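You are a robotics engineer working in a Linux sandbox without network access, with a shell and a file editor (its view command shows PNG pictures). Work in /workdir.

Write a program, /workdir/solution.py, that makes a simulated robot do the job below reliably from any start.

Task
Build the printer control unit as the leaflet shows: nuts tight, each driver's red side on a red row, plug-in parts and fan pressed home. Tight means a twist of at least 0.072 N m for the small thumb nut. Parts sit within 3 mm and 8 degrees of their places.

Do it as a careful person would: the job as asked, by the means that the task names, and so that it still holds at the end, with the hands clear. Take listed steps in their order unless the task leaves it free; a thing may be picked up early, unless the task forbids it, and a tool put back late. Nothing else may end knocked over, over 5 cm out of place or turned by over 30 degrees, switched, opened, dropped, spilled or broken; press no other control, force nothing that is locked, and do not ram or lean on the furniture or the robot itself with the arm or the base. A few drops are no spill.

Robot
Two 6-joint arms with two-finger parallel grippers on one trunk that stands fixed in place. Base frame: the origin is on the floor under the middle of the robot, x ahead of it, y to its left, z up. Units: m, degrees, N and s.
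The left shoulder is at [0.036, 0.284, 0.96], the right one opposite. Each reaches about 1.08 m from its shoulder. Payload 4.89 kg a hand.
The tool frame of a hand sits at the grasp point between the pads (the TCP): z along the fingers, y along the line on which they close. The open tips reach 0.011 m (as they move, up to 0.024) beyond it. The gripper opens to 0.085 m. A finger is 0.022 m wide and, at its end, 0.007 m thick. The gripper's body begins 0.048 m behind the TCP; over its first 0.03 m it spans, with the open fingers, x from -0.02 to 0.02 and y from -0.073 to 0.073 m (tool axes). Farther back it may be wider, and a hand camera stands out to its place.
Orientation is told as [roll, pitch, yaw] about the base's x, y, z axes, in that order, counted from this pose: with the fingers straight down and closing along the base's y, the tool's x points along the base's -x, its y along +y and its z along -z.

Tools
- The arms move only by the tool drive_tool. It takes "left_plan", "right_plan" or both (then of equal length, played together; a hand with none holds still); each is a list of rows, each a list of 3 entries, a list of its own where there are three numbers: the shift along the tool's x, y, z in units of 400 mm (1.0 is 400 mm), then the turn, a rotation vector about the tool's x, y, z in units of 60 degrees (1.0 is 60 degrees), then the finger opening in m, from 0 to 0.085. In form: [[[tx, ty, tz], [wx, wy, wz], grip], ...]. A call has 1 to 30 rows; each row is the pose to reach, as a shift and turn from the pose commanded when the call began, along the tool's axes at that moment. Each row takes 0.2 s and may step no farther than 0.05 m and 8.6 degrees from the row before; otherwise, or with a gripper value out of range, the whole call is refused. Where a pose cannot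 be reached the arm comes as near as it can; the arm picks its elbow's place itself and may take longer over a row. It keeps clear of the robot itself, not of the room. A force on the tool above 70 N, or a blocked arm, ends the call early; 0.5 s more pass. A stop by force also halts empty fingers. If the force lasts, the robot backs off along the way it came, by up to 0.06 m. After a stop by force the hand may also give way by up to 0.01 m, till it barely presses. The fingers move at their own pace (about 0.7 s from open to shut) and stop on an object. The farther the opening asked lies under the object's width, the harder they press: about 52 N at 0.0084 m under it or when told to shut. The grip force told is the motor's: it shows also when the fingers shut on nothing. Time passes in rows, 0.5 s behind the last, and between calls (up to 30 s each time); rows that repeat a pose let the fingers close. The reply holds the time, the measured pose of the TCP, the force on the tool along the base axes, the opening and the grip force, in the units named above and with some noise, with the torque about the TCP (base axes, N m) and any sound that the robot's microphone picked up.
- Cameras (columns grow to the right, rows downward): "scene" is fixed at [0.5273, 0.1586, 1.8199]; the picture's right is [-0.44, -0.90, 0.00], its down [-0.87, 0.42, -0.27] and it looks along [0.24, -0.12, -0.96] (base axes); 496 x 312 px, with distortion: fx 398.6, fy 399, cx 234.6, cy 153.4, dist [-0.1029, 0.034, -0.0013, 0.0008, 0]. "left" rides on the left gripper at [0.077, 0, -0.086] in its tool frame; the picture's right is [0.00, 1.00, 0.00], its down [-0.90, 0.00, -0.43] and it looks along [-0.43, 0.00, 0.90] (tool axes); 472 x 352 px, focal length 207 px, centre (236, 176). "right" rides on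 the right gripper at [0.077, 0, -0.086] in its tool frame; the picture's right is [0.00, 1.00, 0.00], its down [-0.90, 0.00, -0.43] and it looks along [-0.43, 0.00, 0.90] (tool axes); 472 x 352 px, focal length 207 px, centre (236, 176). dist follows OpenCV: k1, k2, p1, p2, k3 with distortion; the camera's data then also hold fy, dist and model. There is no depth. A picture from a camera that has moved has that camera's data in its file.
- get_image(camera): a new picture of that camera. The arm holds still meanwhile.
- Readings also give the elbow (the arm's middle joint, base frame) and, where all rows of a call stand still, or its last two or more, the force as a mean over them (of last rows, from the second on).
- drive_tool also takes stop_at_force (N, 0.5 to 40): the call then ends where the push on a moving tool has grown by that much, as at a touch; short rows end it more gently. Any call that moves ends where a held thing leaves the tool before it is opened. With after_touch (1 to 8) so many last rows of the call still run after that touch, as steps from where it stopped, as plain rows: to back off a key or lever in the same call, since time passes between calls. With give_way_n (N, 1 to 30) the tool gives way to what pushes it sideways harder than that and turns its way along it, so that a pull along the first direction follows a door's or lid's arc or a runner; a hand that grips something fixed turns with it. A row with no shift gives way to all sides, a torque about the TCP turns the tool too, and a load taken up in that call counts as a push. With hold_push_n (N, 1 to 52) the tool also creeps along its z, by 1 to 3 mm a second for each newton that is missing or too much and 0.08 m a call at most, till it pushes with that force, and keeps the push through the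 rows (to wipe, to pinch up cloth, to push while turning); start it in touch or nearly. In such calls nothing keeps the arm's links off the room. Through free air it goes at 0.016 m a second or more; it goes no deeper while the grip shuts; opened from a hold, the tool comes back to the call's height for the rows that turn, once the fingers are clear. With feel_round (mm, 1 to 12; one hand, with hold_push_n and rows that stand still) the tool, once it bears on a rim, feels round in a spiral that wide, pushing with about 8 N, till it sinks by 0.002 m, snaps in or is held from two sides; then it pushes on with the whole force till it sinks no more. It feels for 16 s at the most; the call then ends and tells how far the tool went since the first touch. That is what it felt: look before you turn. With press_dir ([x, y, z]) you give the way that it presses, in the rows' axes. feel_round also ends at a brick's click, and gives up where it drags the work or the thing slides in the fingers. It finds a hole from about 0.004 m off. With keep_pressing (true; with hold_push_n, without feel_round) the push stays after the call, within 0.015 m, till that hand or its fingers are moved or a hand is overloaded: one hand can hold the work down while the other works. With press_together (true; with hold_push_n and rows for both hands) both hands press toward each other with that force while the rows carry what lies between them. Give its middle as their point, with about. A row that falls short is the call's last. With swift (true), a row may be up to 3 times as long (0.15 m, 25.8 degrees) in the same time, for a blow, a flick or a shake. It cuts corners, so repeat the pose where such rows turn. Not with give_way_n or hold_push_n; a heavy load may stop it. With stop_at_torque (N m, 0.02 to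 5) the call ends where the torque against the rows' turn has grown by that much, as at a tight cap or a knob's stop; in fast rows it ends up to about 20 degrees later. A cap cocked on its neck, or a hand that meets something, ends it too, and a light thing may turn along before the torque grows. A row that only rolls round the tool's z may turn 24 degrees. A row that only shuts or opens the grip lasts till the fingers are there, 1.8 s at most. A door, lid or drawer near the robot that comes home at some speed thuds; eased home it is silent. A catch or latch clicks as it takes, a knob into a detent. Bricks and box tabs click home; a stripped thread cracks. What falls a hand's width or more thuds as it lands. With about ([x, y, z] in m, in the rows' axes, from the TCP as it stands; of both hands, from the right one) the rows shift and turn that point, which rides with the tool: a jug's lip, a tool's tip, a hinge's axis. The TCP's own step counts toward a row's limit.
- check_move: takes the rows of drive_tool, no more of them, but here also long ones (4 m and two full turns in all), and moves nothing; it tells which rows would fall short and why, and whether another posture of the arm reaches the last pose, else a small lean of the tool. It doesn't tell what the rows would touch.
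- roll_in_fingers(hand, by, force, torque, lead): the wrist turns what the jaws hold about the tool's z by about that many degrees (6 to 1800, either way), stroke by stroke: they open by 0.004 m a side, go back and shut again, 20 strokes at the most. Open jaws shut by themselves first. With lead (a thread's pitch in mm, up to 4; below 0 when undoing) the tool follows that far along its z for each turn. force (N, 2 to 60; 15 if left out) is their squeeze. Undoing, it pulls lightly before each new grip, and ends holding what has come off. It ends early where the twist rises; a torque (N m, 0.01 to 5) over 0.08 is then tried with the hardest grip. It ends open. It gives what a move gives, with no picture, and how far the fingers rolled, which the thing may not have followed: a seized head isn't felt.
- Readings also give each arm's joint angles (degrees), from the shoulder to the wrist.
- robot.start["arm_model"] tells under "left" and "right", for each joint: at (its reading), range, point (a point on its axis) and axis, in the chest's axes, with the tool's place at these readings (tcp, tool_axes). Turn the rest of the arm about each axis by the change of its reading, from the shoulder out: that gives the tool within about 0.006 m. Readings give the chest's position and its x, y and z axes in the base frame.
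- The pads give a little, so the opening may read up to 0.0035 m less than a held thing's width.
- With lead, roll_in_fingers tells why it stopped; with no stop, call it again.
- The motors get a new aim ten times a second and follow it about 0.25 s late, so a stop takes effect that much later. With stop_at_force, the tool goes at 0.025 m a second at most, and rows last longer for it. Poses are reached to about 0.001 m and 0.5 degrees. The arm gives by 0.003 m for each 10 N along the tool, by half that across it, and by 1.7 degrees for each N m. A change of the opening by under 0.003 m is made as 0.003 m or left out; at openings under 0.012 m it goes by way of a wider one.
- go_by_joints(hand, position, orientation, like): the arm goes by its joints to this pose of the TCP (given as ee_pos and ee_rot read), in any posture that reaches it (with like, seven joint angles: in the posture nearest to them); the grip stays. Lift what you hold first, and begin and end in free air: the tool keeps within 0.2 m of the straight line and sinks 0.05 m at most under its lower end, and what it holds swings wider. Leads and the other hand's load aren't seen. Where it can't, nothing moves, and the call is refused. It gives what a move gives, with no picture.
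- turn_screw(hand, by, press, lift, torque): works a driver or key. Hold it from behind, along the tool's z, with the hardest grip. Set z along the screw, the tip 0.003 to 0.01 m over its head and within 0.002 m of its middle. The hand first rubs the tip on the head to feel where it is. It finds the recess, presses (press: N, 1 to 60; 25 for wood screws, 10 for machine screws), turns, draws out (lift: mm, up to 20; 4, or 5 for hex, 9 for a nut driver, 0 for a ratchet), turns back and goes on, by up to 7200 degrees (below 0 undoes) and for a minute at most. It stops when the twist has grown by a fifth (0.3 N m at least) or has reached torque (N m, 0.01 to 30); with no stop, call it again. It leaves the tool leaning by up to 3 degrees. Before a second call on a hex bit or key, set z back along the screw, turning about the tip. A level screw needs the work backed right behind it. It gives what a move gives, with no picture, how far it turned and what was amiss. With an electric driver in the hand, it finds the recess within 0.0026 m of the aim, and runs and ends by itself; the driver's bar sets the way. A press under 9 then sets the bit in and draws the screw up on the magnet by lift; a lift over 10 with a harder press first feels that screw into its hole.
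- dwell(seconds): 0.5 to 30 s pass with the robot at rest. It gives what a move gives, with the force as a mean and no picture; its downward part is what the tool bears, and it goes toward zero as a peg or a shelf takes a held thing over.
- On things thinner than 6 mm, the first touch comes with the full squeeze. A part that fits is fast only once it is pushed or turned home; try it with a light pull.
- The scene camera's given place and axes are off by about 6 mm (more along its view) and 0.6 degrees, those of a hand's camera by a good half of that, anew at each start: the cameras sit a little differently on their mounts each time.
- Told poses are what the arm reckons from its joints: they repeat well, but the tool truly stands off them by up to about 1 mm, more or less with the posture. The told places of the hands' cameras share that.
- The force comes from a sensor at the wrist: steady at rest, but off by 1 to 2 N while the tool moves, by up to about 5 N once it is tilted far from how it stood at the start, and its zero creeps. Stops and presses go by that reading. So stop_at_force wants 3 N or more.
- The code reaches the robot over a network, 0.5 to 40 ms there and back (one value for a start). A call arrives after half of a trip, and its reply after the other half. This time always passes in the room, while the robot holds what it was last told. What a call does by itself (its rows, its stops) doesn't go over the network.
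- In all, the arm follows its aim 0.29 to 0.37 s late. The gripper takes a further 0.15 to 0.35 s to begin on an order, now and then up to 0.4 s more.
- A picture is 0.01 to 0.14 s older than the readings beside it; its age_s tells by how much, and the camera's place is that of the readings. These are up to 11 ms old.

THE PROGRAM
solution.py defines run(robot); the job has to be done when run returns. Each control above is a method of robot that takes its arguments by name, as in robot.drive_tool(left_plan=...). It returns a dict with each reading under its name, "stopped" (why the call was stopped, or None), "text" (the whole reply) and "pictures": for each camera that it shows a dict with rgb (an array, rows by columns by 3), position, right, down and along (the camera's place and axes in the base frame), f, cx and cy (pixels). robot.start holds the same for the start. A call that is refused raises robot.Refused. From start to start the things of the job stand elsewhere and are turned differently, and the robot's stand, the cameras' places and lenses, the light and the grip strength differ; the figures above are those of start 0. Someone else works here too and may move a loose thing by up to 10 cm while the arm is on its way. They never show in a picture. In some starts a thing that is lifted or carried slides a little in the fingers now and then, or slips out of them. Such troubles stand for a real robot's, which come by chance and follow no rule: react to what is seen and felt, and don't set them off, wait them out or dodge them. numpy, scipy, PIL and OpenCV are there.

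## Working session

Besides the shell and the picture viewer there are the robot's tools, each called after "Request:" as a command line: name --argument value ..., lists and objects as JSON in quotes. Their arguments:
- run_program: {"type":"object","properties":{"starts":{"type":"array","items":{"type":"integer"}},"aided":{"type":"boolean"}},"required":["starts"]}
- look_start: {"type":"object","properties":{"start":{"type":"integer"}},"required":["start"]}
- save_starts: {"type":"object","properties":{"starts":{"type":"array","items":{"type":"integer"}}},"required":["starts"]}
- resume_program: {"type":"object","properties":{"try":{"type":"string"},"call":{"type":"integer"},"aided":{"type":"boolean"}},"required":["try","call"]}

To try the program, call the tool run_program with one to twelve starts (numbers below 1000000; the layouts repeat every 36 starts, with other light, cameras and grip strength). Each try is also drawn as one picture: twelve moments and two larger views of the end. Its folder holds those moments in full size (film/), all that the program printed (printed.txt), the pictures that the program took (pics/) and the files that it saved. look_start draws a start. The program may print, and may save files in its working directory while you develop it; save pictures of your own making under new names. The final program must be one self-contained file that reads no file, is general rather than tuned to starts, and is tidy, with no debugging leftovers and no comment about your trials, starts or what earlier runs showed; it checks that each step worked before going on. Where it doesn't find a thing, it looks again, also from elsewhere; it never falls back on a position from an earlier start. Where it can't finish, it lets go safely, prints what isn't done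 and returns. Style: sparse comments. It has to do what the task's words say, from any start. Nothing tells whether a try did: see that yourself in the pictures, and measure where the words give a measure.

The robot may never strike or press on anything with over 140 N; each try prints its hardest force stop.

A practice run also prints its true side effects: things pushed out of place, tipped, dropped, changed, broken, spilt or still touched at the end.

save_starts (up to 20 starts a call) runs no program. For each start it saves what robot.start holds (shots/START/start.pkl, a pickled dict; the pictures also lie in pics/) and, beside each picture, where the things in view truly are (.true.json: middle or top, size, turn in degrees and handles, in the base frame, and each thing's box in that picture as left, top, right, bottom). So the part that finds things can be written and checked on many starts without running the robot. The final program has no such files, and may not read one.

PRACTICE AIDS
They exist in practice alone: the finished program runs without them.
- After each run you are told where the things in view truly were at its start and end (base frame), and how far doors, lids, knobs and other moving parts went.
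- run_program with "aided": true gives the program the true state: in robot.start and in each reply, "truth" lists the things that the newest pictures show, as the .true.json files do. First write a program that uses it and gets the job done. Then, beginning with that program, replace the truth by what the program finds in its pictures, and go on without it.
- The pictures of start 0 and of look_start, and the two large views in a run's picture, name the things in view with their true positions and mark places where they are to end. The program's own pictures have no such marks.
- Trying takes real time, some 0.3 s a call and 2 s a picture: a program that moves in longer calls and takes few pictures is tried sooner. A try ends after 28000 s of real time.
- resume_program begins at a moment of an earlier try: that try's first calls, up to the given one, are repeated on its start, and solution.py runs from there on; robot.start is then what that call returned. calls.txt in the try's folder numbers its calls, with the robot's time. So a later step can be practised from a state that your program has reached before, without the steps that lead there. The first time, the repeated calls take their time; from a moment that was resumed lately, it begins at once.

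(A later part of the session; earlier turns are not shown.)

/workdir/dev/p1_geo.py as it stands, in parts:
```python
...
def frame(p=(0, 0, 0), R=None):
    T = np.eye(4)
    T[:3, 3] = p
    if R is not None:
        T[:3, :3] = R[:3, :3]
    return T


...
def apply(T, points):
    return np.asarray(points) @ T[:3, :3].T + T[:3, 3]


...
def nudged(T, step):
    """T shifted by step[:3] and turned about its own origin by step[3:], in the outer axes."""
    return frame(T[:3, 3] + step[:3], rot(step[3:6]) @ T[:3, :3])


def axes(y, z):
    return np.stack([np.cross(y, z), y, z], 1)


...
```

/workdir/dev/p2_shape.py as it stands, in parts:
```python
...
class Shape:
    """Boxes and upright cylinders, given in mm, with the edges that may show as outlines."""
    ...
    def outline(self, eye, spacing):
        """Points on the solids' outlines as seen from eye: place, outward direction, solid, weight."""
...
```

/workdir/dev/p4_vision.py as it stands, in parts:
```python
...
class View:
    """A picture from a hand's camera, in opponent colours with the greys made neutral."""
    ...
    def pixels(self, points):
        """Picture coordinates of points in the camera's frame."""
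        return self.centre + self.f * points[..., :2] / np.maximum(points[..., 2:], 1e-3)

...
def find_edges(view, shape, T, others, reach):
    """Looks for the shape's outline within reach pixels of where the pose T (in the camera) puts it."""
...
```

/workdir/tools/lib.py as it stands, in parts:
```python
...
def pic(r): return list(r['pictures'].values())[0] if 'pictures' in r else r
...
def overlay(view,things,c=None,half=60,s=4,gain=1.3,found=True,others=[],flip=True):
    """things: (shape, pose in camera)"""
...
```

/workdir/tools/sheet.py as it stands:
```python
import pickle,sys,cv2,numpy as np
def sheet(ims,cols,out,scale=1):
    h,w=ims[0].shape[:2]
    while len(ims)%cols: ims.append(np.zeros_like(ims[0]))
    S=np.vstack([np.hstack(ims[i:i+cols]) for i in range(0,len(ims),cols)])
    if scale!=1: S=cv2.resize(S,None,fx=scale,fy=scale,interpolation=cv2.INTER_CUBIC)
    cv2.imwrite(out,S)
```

View /workdir/v/a.png

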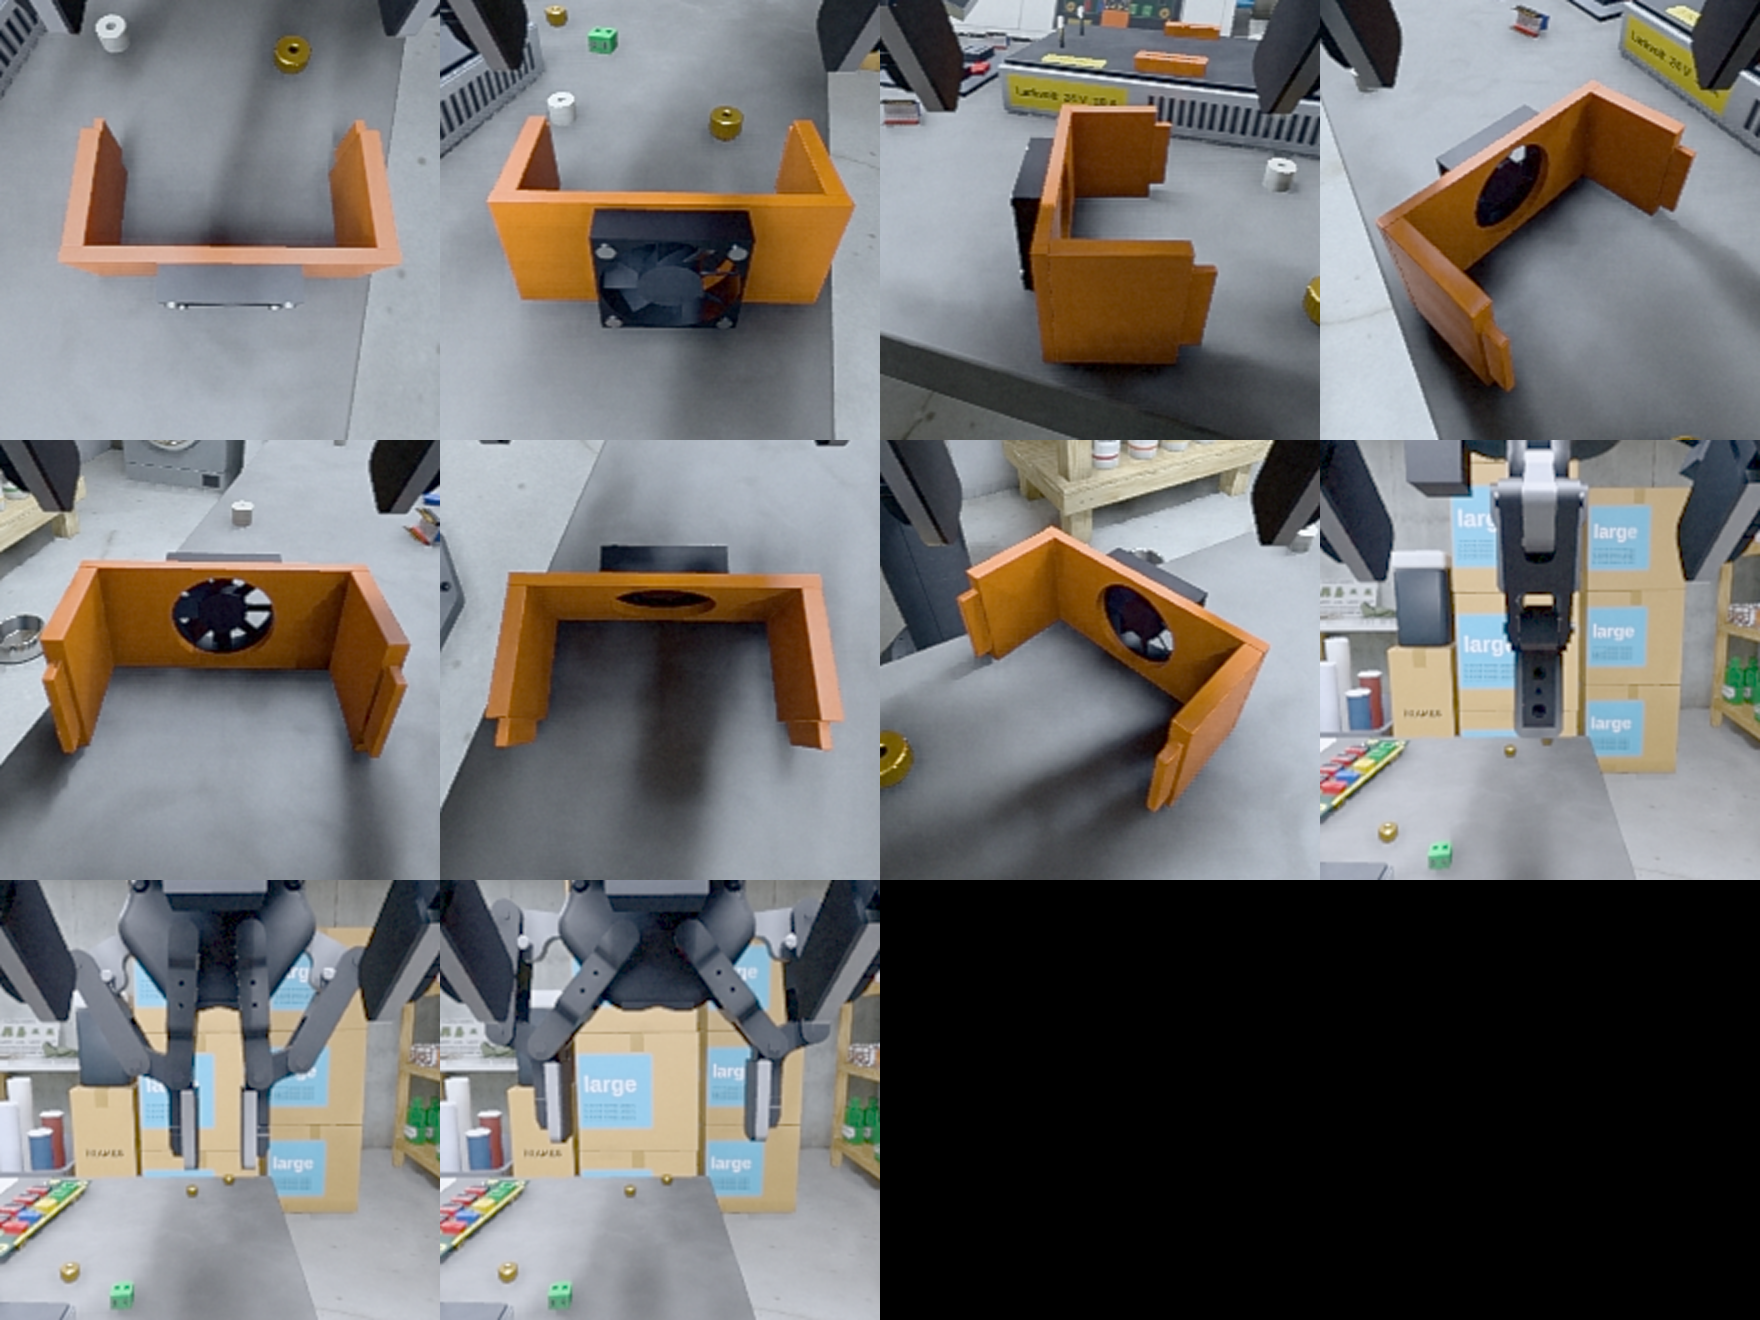

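```bash
cd /workdir; cat > tools/dims.py <<'EOF'
exec(open('/workdir/tools/lib.py').read())
from scipy.spatial import cKDTree
def screens(w):
    t=24.3-57.15+np.sqrt(57.15**2-(w/2-6)**2); s=[]
    for k in (-1,1):
        s+=[box('black',0,k*(w/2+6),30,22,t-40,t+4),box('black',0,k*(w/2+20),44,50,t-60,t-25),box('black',0,k*45,44,80,-100,t-45)]
    return Shape(s)
def mk(p,w=85):
    v=View(p); v.solid=[]
    nominal=frame([0.077,0,-0.0865],axes(np.array([-0.903,0,-0.43]),np.array([-0.43,0,0.903])))
    v.screens=[(screens(w),inv(nominal))]; return v
def joint(items,dims,mounts,free_mount=True,reaches=(7,5,3,2,2),jit=(0.3*MM,0.04*DEG),dsig=1.0,fixed=()):
    """items: dicts with build(dims)->Shape, T (world), sig(6), views [(View,hand)]"""
    names=[k for k in dims if k not in fixed]; hands=list(mounts); views=[]
    for it in items:
        for v,h in it['views']:
            if not any(v is u for u,_ in views): views.append((v,h))
    nd=len(names); n=nd+6*len(hands)+6*len(items)+6*len(views)
    sig=np.concatenate([[dsig]*nd,np.tile([3*MM]*3+[0.4*DEG]*3,len(hands))*(1 if free_mount else 1e-4)]+[it['sig'] for it in items]+[np.tile([jit[0]]*3+[jit[1]]*3,len(views))])
    x=np.zeros(n)
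    def D(x): d=dict(dims); d.update({k:dims[k]+x[i] for i,k in enumerate(names)}); return d
    def cam(x,v,h):
        j=[i for i,(u,_) in enumerate(views) if u is v][0]; o=nd+6*len(hands)+6*len(items)+6*j; m=nd+6*hands.index(h)
        return v.told@nudged(mounts[h],x[m:m+6]+x[o:o+6])
    def obj(x,i): o=nd+6*len(hands)+6*i; return nudged(items[i]['T'],x[o:o+6])
    for reach in reaches:
        F=[]
        for i,it in enumerate(items):
            sh=it['build'](D(x))
            for v,h in it['views']:
                T=inv(cam(x,v,h))@obj(x,i)
                P,uv,nn,w,cl=find_edges(v,sh,T,[],reach)
                if not len(P): continue
                Q,_,so,_=sh.outline(inv(T)[:3,3],1.6/v.f); so=so[cKDTree(Q).query(P)[1]]
                F.append((i,v,h,so,(P-sh.mid[so])/sh.half[so],uv,nn,w*cl))
        cache={}
        def err(x):
            key=x[:nd].tobytes()
            if key not in cache: cache[key]=[it['build'](D(x)) for it in items]
            shs=cache[key]
            return np.concatenate([((v.pixels(apply(inv(cam(x,v,h))@obj(x,i),shs[i].mid[so]+c*shs[i].half[so]))-uv)*nn).sum(1) for i,v,h,so,c,uv,nn,w in F])
        W=np.concatenate([f[-1] for f in F]); e=err(x)
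        J=np.stack([(err(x+s*1e-3)-e)/1e-3 for s in np.diag(sig)],1); st=np.zeros(n)
        for sc in reach*np.array([1,0.6,0.4,0.3,0.25]):
            w=W/(1+((e+J@st)/sc)**2)**2; H=J.T@(J*w[:,None])+np.eye(n); st=-np.linalg.solve(H,J.T@(w*e)+x/sig)
        x=x+st*sig; e=err(x)
        print('reach',reach,'n',len(e),'median|e|',np.median(np.abs(e[W>0.2])).round(3))
    sd=np.sqrt(np.diag(np.linalg.inv(H)))*sig
    d=D(x); print({k:(round(float(d[k]),2),round(float(sd[i]),2)) for i,k in enumerate(names)})
    for k,h in enumerate(hands): print(h,'mount',x[nd+6*k:nd+6*k+3]/MM,x[nd+6*k+3:nd+6*k+6]/DEG,'sd',sd[nd+6*k:nd+6*k+3]/MM)
    for i,it in enumerate(items): T=obj(x,i); print(it.get('name'),T[:3,3],Rotation.from_matrix(T[:3,:3]).as_euler('xyz',degrees=True))
    print('jitter rms',np.sqrt((x[nd+6*len(hands)+6*len(items):].reshape(-1,6)**2).mean(0))/([MM]*3+[DEG]*3))
    out=dict(dims=d,mounts={h:nudged(mounts[h],x[nd+6*k:nd+6*k+6]) for k,h in enumerate(hands)},T=[obj(x,i) for i in range(len(items))])
    out['shots']=[[(v,it['build'](d),inv(cam(x,v,h))@obj(x,i)) for v,h in it['views']] for i,it in enumerate(items)]
    return out
L5=[pic(r) for r in pickle.load(open('/workdir/runs/005_start0/log.pkl','rb'))]
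L7=pickle.load(open('/workdir/runs/007_start0/log.pkl','rb'))
EOF
cat > /tmp/t.py <<'EOF'
exec(open('/workdir/tools/dims.py').read())
def board(d):
    s=[box('pcb',0,0,180,56,0,1.6)]
    for x in(-1,1):
        for y in(-1,1): s+=[rod('gold',x*d['hx'],y*d['hy'],d['ring'],1.5,1.65)]
    s+=[box('yellow',0,d['sy'],d['sl'],d['sw'],1.5,1.65)]
    for k in(-1.5,-.5,.5,1.5):
        x=k*d['dp']+d['dx']
        s+=[box('red',x-d['rx'],d['dy'],d['rw'],d['dl'],1.6,d['dz']),box('black',x+d['bx'],d['dy'],d['bw'],d['dl'],1.6,d['dz']-0.05)]
    for c,x in(('red',d['f1']),('blue',d['f2'])): s+=[box(c,x,d['fy'],d['fw'],d['fl'],1.6,d['fz']),box('hole',x,d['fy'],d['fsw'],d['fsl'],d['fz']-.1,d['fz']+.02)]
    s+=[box('yellow',d['r0'],d['ry'],d['rsx'],d['rsy'],1.6,d['rz'])]+[box('hole',d['r0']+k*d['rb'],d['ry'],d['rhw'],d['rhl'],d['rz']-.1,d['rz']+.02) for k in(-1,1)]
    for x in(d['p1'],d['p2']): s+=[box('green',x,d['py'],d['pw'],d['pl'],1.6,d['pz']),box('hole',x,d['py'],d['phw'],d['phl'],d['pz']-.1,d['pz']+.02)]
    return Shape(s)
def psu(d):
    s=[box('steel',0,0,215,115,0,d['cz'],trust=0.3),box('deck',0,0,d['kx'],d['ky'],d['cz'],d['kz'],trust=0.5)]
    for y in(-1,1): s+=[box('orange',0,y*d['oy'],d['ol'],d['ow'],d['kz'],d['oz']),box('hole',0,y*d['oy'],d['osl'],d['osw'],d['oz']-.1,d['oz']+.02,trust=0.3)]
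    s+=[box('gold',d['lx'],d['ly'],d['ll'],d['lw'],d['kz']-.1,d['kz']+.1)]
    for x in(-1,1):
        for y in(-1,1): s+=[rod('steel',x*d['ux'],y*d['uy'],d['ud'],d['kz'],d['uz'])]
    return Shape(s)
def fan(d):
    s=[box('orange',0,0,44,d['L'],d['h'],d['H']),box('black',0,0,d['fa'],d['fa'],d['H'],d['ft'])]
    for y in(-1,1): s+=[box('orange',0,y*(d['L']-d['lt'])/2,44,d['lt'],0,d['h']),box('orange',0,y*d['ty'],d['tl'],d['tw'],-d['th'],0)]
    return Shape(s)
dims=dict(hx=80,hy=19,ring=12,sy=-26.5,sl=142,sw=2,dp=26,dx=0,dy=16.5,dl=23,dz=9.6,rx=6.35,rw=5,bx=2.5,bw=12.7,f1=-50,f2=-27,fy=-13,fw=9,fl=21,fz=8.6,fsw=1.6,fsl=15,
 r0=0,ry=-14,rsx=18,rsy=16,rz=8.6,rb=4,rhw=1.6,rhl=6.5,p1=27,p2=51,py=-14,pw=11.5,pl=16,pz=8.6,phw=6.5,phl=11,
 cz=30,kx=211,ky=111,kz=33,oy=47,ol=42,ow=13,oz=41,osl=31,osw=4,lx=-61,ly=-46,ll=42,lw=13,ux=80,uy=19,ud=4,uz=56,
 L=100,h=44,H=48,fa=40,ft=58,lt=6,ty=47,tl=30,tw=3,th=7)
S=[3*MM,3*MM,0.05*MM,1e-4,1e-4,1*DEG]
Tf=frame([0.686,0.005,0.752],rot(Z*107*DEG)@rot(Y*90*DEG))@frame([0,0,-0.0255])
items=[dict(name='board',build=board,T=frame([0.909,-0.286,0.742],rot(Z*-98*DEG)),sig=S,views=[(mk(p),'right') for p in L5[0:9]+L7[0:6]]),
 dict(name='psu',build=psu,T=frame([0.857,0.002,0.73],rot(Z*-92*DEG)),sig=S,views=[(mk(p),'right') for p in L5[22:26]+L7[13:19]]),
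 dict(name='fan',build=fan,T=Tf,sig=S,views=[(mk(p),'right') for p in L7[6:13]])]
m0={'right':frame([-0.003,-0.001,0.002])}
r=joint(items[:1],{k:dims[k] for k in ['hx','hy']}|dims,m0,fixed=list(dims),reaches=(8,5,3))
items[0]['T']=r['T'][0]
r=joint(items,dims,r['mounts'],reaches=(6,4,3,2,2))
pickle.dump({k:r[k] for k in('dims','mounts','T')},open('/tmp/r1.pkl','wb'))
sh=r['shots']
sheet([overlay(v,[(s,T)],half=(155,80),s=3) for v,s,T in (sh[0][1],sh[0][8],sh[1][0],sh[1][5],sh[2][3],sh[2][4])],2,'/workdir/v/a.png')
EOF
time python3 /tmp/t.py
```

```text
reach 8 n 18535 median|e| 1.548
reach 5 n 18466 median|e| 0.806
reach 3 n 18603 median|e| 0.6
{}
right mount [ 3.6026 -1.8903 -0.0211] [ 0.121   0.2711 -0.5585] sd [0.1967 0.1468 0.0972]
board [ 0.9079 -0.2859  0.742 ] [ -0.0015  -0.     -97.738 ]
jitter rms [0.9685 0.9642 0.708  0.0454 0.0401 0.0127]
reach 6 n 29674 median|e| 0.294
reach 4 n 28060 median|e| 0.201
reach 3 n 28044 median|e| 0.191
reach 2 n 28048 median|e| 0.181
reach 2 n 28039 median|e| 0.18
{'hx': (79.5, 0.04), 'hy': (19.13, 0.03), 'ring': (11.55, 0.04), 'sy': (-26.99, 0.03), 'sl': (141.6, 0.2), 'sw': (2.5, 0.03), 'dp': (26.17, 0.02), 'dx': (-0.08, 0.58), 'dy': (14.65, 0.04), 'dl': (22.61, 0.06), 'dz': (9.99, 0.06), 'rx': (6.35, 0.58), 'rw': (4.76, 0.04), 'bx': (2.42, 0.58), 'bw': (12.47, 0.07), 'f1': (-50.31, 0.04), 'f2': (-27.2, 0.04), 'fy': (-15.06, 0.05), 'fw': (9.28, 0.06), 'fl': (21.06, 0.09), 'fz': (10.02, 0.06), 'fsw': (1.56, 0.06), 'fsl': (14.7, 0.18), 'r0': (0.02, 0.04), 'ry': (-17.02, 0.05), 'rsx': (17.57, 0.08), 'rsy': (15.17, 0.11), 'rz': (10.08, 0.08), 'rb': (4.02, 0.04), 'rhw': (1.5, 0.08), 'rhl': (6.56, 0.18), 'p1': (27.19, 0.04), 'p2': (51.32, 0.04), 'py': (-17.0, 0.04), 'pw': (11.28, 0.07), 'pl': (15.8, 0.09), 'pz': (10.06, 0.06), 'phw':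 (6.65, 0.06), 'phl': (11.18, 0.08), 'cz': (29.14, 0.24), 'kx': (208.87, 0.21), 'ky': (109.89, 0.13), 'kz': (35.59, 0.17), 'oy': (44.33, 0.05), 'ol': (40.63, 0.1), 'ow': (12.17, 0.07), 'oz': (43.79, 0.17), 'osl': (30.52, 0.27), 'osw': (3.31, 0.1), 'lx': (-60.49, 0.09), 'ly': (-45.39, 0.07), 'll': (40.87, 0.14), 'lw': (12.57, 0.08), 'ux': (79.62, 0.09), 'uy': (19.2, 0.06), 'ud': (3.39, 0.09), 'uz': (55.05, 0.25), 'L': (94.31, 0.13), 'h': (40.37, 0.19), 'H': (44.74, 0.19), 'fa': (40.0, 0.11), 'ft': (54.59, 0.2), 'lt': (5.45, 0.08), 'ty': (44.16, 0.1), 'tl': (30.01, 0.57), 'tw': (2.66, 0.22), 'th': (2.4, 0.22)}
right mount [ 1.7923 -0.4922 -0.9932] [-0.1102 -0.296   0.2276] sd [0.1351 0.0946 0.0959]
board [ 0.9074 -0.2863  0.742 ] [ -0.0017  -0.0006 -98.0605]
psu [0.8552 0.0026 0.73  ] [ -0.0011   0.0007 -91.6074]
fan [ 0.6923 -0.0195  0.752 ] [-166.8989   89.9995  -60.0998]
jitter rms [0.1327 0.1322 0.2161 0.0086 0.0083 0.0073]
real	0m9.094s
user	0m11.040s
sys	0m0.498s
```

View /workdir/v/a.png

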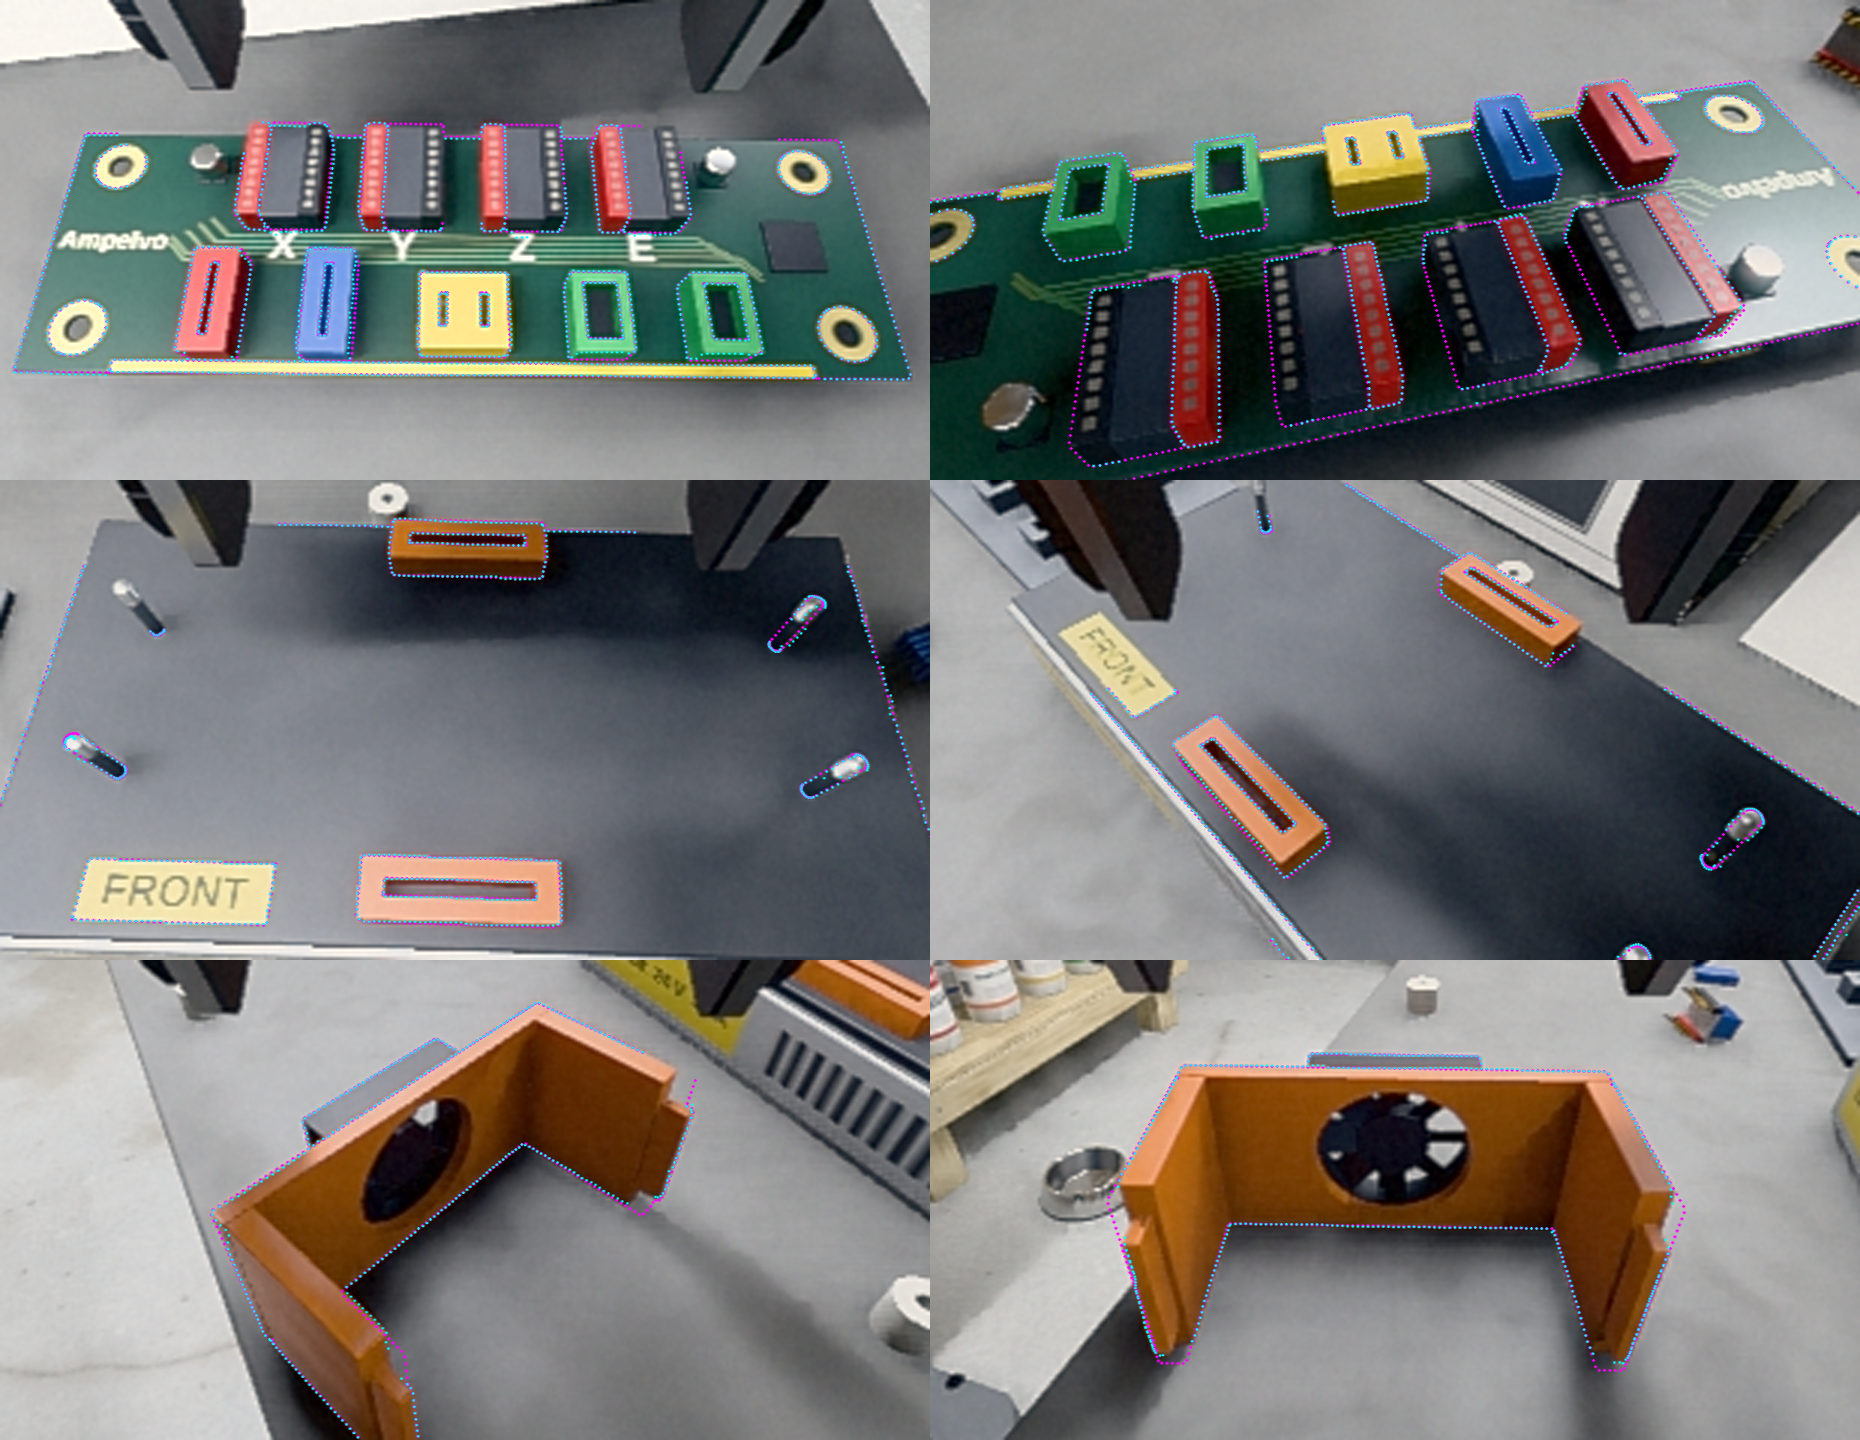

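```bash
cd /workdir && ls -la . dev tools runs && cat dev/p1_geo.py dev/p2_shape.py
```

```text
.:
total 44
drwxr-xr-x  9 agent agent 4096 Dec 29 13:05 .
drwxr-xr-x 22 root  root  4096 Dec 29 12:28 ..
drwxr-xr-x  2 agent agent 4096 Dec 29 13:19 dev
drwxr-xr-x  2 agent agent 4096 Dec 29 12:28 pics
drwxr-xr-x  7 agent agent 4096 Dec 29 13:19 runs
drwxr-xr-x 38 agent agent 4096 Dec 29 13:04 shots
-rw-r--r--  1 agent agent 6810 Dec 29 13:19 solution.py
drwxr-xr-x  3 agent agent 4096 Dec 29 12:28 start0
drwxr-xr-x  2 agent agent 4096 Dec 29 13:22 tools
drwxr-xr-x  2 agent agent 4096 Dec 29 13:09 v

dev:
total 56
drwxr-xr-x 2 agent agent 4096 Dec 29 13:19 .
drwxr-xr-x 9 agent agent 4096 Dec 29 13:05 ..
-rw-r--r-- 1 agent agent 1905 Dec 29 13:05 base0.py
-rw-r--r-- 1 agent agent 4355 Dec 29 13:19 base1.py
-rw-r--r-- 1 agent agent  472 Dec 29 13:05 e1.py
-rw-r--r-- 1 agent agent 1584 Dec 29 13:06 e2.py
-rw-r--r-- 1 agent agent 1880 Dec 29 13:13 e3.py
-rw-r--r-- 1 agent agent 2455 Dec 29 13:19 e4.py
-rw-r--r-- 1 agent agent 1665 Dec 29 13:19 p1_geo.py
-rw-r--r-- 1 agent agent 4937 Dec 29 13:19 p2_shape.py
-rw-r--r-- 1 agent agent 7070 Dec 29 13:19 p4_vision.py

runs:
total 28
drwxr-xr-x 7 agent agent 4096 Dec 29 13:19 .
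drwxr-xr-x 9 agent agent 4096 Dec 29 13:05 ..
drwxr-xr-x 3 agent agent 4096 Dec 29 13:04 003_start14
drwxr-xr-x 4 agent agent 4096 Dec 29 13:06 004_start0
drwxr-xr-x 4 agent agent 4096 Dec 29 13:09 005_start0
drwxr-xr-x 4 agent agent 4096 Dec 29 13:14 006_start0
drwxr-xr-x 4 agent agent 4096 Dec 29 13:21 007_start0

tools:
total 24
drwxr-xr-x 2 agent agent 4096 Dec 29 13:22 .
drwxr-xr-x 9 agent agent 4096 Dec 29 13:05 ..
-rw-r--r-- 1 agent agent 3657 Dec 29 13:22 dims.py
-rw-r--r-- 1 agent agent 1566 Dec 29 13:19 lib.py
-rw-r--r-- 1 agent agent  336 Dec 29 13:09 sheet.py
-rw-r--r-- 1 agent agent 1570 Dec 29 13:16 zoom.py
"""Builds the printer control unit: standoffs, mainboard, nuts, drivers, fuses, relay, plugs, fan."""
import itertools

import cv2
import numpy as np
from scipy.spatial.transform import Rotation

MM = 0.001
DEG = np.pi / 180
X, Y, Z = np.eye(3)
HANDS = ('left', 'right')
OTHER = {'left': 'right', 'right': 'left'}


# ---------------------------------------------------------------- geometry

def unit(v):
    return v / np.maximum(np.linalg.norm(v, axis=-1, keepdims=True), 1e-12)


def rot(vector):
    return cv2.Rodrigues(np.array(vector, float))[0]


def rotvec(R):
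    return Rotation.from_matrix(R[:3, :3]).as_rotvec()


def frame(p=(0, 0, 0), R=None):
    T = np.eye(4)
    T[:3, 3] = p
    if R is not None:
        T[:3, :3] = R[:3, :3]
    return T


def spin(axis, degrees):
    return frame(R=rot(axis * degrees * DEG))


def inv(T):
    return frame(-T[:3, :3].T @ T[:3, 3], T[:3, :3].T)


def apply(T, points):
    return np.asarray(points) @ T[:3, :3].T + T[:3, 3]


def shifted(T, by):
    return frame(by) @ T


def nudged(T, step):
    """T shifted by step[:3] and turned about its own origin by step[3:], in the outer axes."""
    return frame(T[:3, 3] + step[:3], rot(step[3:6]) @ T[:3, :3])


def axes(y, z):
    return np.stack([np.cross(y, z), y, z], 1)


def gap(A, B):
    """Distance in mm and angle in degrees between two poses."""
    return np.linalg.norm(A[:3, 3] - B[:3, 3]) / MM, np.linalg.norm(rotvec(inv(A) @ B)) / DEG


def heading(T):
    return np.arctan2(T[1, 0], T[0, 0]) / DEG


DOWN = np.diag([-1.0, 1.0, -1.0])


def downward(p, yaw=0.0, pitch=0.0):
    return frame(p, rot(Z * yaw * DEG) @ rot(Y * pitch * DEG) @ DOWN)


# ---------------------------------------------------------------- shapes

COLOURS = {
    'table': (125, 125, 125), 'red': (200, 50, 55), 'blue': (40, 95, 200), 'green': (60, 190, 100),
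    'yellow': (215, 185, 45), 'brass': (170, 125, 35), 'orange': (215, 110, 45), 'pcb': (30, 90, 70),
    'gold': (220, 205, 130), 'white': (225, 225, 225), 'black': (40, 40, 40), 'hole': (15, 15, 15),
    'deck': (85, 85, 85), 'steel': (125, 125, 125), 'wood': (170, 135, 80)}
TINT = {name: i for i, name in enumerate(COLOURS)}
OPPONENT = np.array([[0.3, 0.59, 0.11], [0.7, -0.7, 0], [0.4, 0.4, -0.8]], np.float32)


def box(colour, x, y, sx, sy, z0, z1, bevel=0.0, trust=1.0, sides=4):
    return (TINT[colour], (x - sx / 2, y - sy / 2, z0), (x + sx / 2, y + sy / 2, z1), bevel, trust, sides)


def rod(colour, x, y, d, z0, z1, bevel=0.0, trust=1.0):
    return box(colour, x, y, d, d, z0, z1, bevel, trust, 28)


class Shape:
    """Boxes and upright cylinders, given in mm, with the edges that may show as outlines."""

    def __init__(self, solids):
        self.solids = list(solids)
        tint, lo, hi, bevel, trust, sides = (np.array(c) for c in zip(*self.solids))
        self.tint, self.trust, self.round = tint, trust, sides > 4
        self.lo, self.hi, self.bevel = lo * MM, hi * MM, bevel * MM
        self.mid, self.half = (self.lo + self.hi) / 2, (self.hi - self.lo) / 2
        self.bounds = np.array([self.lo.min(0), self.hi.max(0)])
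        self.corners = np.array(list(itertools.product(*self.bounds.T)))
        edges = []
        for i in np.flatnonzero(trust > 0):
            n, half = sides[i], self.half[i] - self.bevel[i]
            a = np.arange(n) * 2 * np.pi / n
            normal = np.stack([np.cos(a), np.sin(a), 0 * a], 1)
            after = np.roll(normal, -1, 0)
            ring = self.mid[i] + (normal + after) / (1 + np.cos(2 * np.pi / n)) * half
            before, up, ups = np.roll(ring, 1, 0), Z * half[2], np.tile(Z, (n, 1))
            for group in ((ring - up, ring + up, normal, after), (before + up, ring + up, normal, ups),
                          (before - up, ring - up, normal, -ups)):
                edges.append(np.hstack(group + (np.full((n, 1), i),)))
        self.edges = np.vstack(edges) if edges else np.zeros((0, 13))

    def __add__(self, other):
        return Shape(self.solids + other.solids)

    def cast(self, eye, rays):
        """Distance along each ray to the first solid, and that solid's number."""
        rays = np.where(np.abs(rays) < 1e-9, 1e-9, rays).astype(np.float32)
        near, far = np.float32(0), np.float32(np.inf)
        for k in range(3):
            centre = np.outer(1 / rays[:, k], (self.mid[:, k] - eye[k]).astype(np.float32))
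            span = np.outer(1 / np.abs(rays[:, k]), self.half[:, k].astype(np.float32))
            near, far = np.maximum(near, centre - span), np.minimum(far, centre + span)
        if self.round.any():
            r = self.round
            to, flat = self.mid[r, :2] - eye[:2], rays[:, :2].astype(float)
            size = (flat ** 2).sum(1, keepdims=True)
            centre = flat @ to.T / size
            span = centre ** 2 - ((to ** 2).sum(1) - self.half[r, 0] ** 2) / size
            span = np.sign(span) * np.sqrt(np.abs(span))
            near[:, r], far[:, r] = np.maximum(near[:, r], centre - span), np.minimum(far[:, r], centre + span)
        near[near > far] = np.inf
        return near.min(1), near.argmin(1)

    def distance(self, points):
        """Signed distance of each point from the shape."""
        q = np.abs(points[..., None, :] - self.mid) - self.half
        if self.round.any():
            r = self.round
            q[..., r, 0] = np.linalg.norm(q[..., r, :2] + self.half[r, :2], axis=-1) - self.half[r, 0]
            q[..., r, 1] = -1
        return (np.linalg.norm(np.maximum(q, 0), axis=-1) + np.minimum(q.max(-1), 0)).min(-1)

    def outline(self, eye, spacing):
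        """Points on the solids' outlines as seen from eye: place, outward direction, solid, weight."""
        a, b, n1, n2 = (self.edges[:, k:k + 3] for k in (0, 3, 6, 9))
        solid, sight = self.edges[:, 12].astype(int), eye - a
        pick = np.flatnonzero(((sight * n1).sum(1) > self.bevel[solid]) != ((sight * n2).sum(1) > self.bevel[solid]))
        length = np.linalg.norm(unit(a - eye) - unit(b - eye), axis=1)[pick] / spacing
        count = np.maximum(np.round(length), 1).astype(int)
        edge = np.repeat(pick, count)
        part = (np.arange(count.sum()) - np.repeat(count.cumsum() - count, count) + 0.5) / np.repeat(count, count)
        points = a[edge] + (b - a)[edge] * part[:, None]
        out = unit(np.cross((b - a)[edge], points - eye))
        out *= np.sign((out * (n1 + n2)[edge]).sum(1, keepdims=True))
        solid = solid[edge]
        weight = np.repeat(length / count, count) * self.trust[solid]
        return points + out * self.bevel[solid, None], out, solid, weight
```

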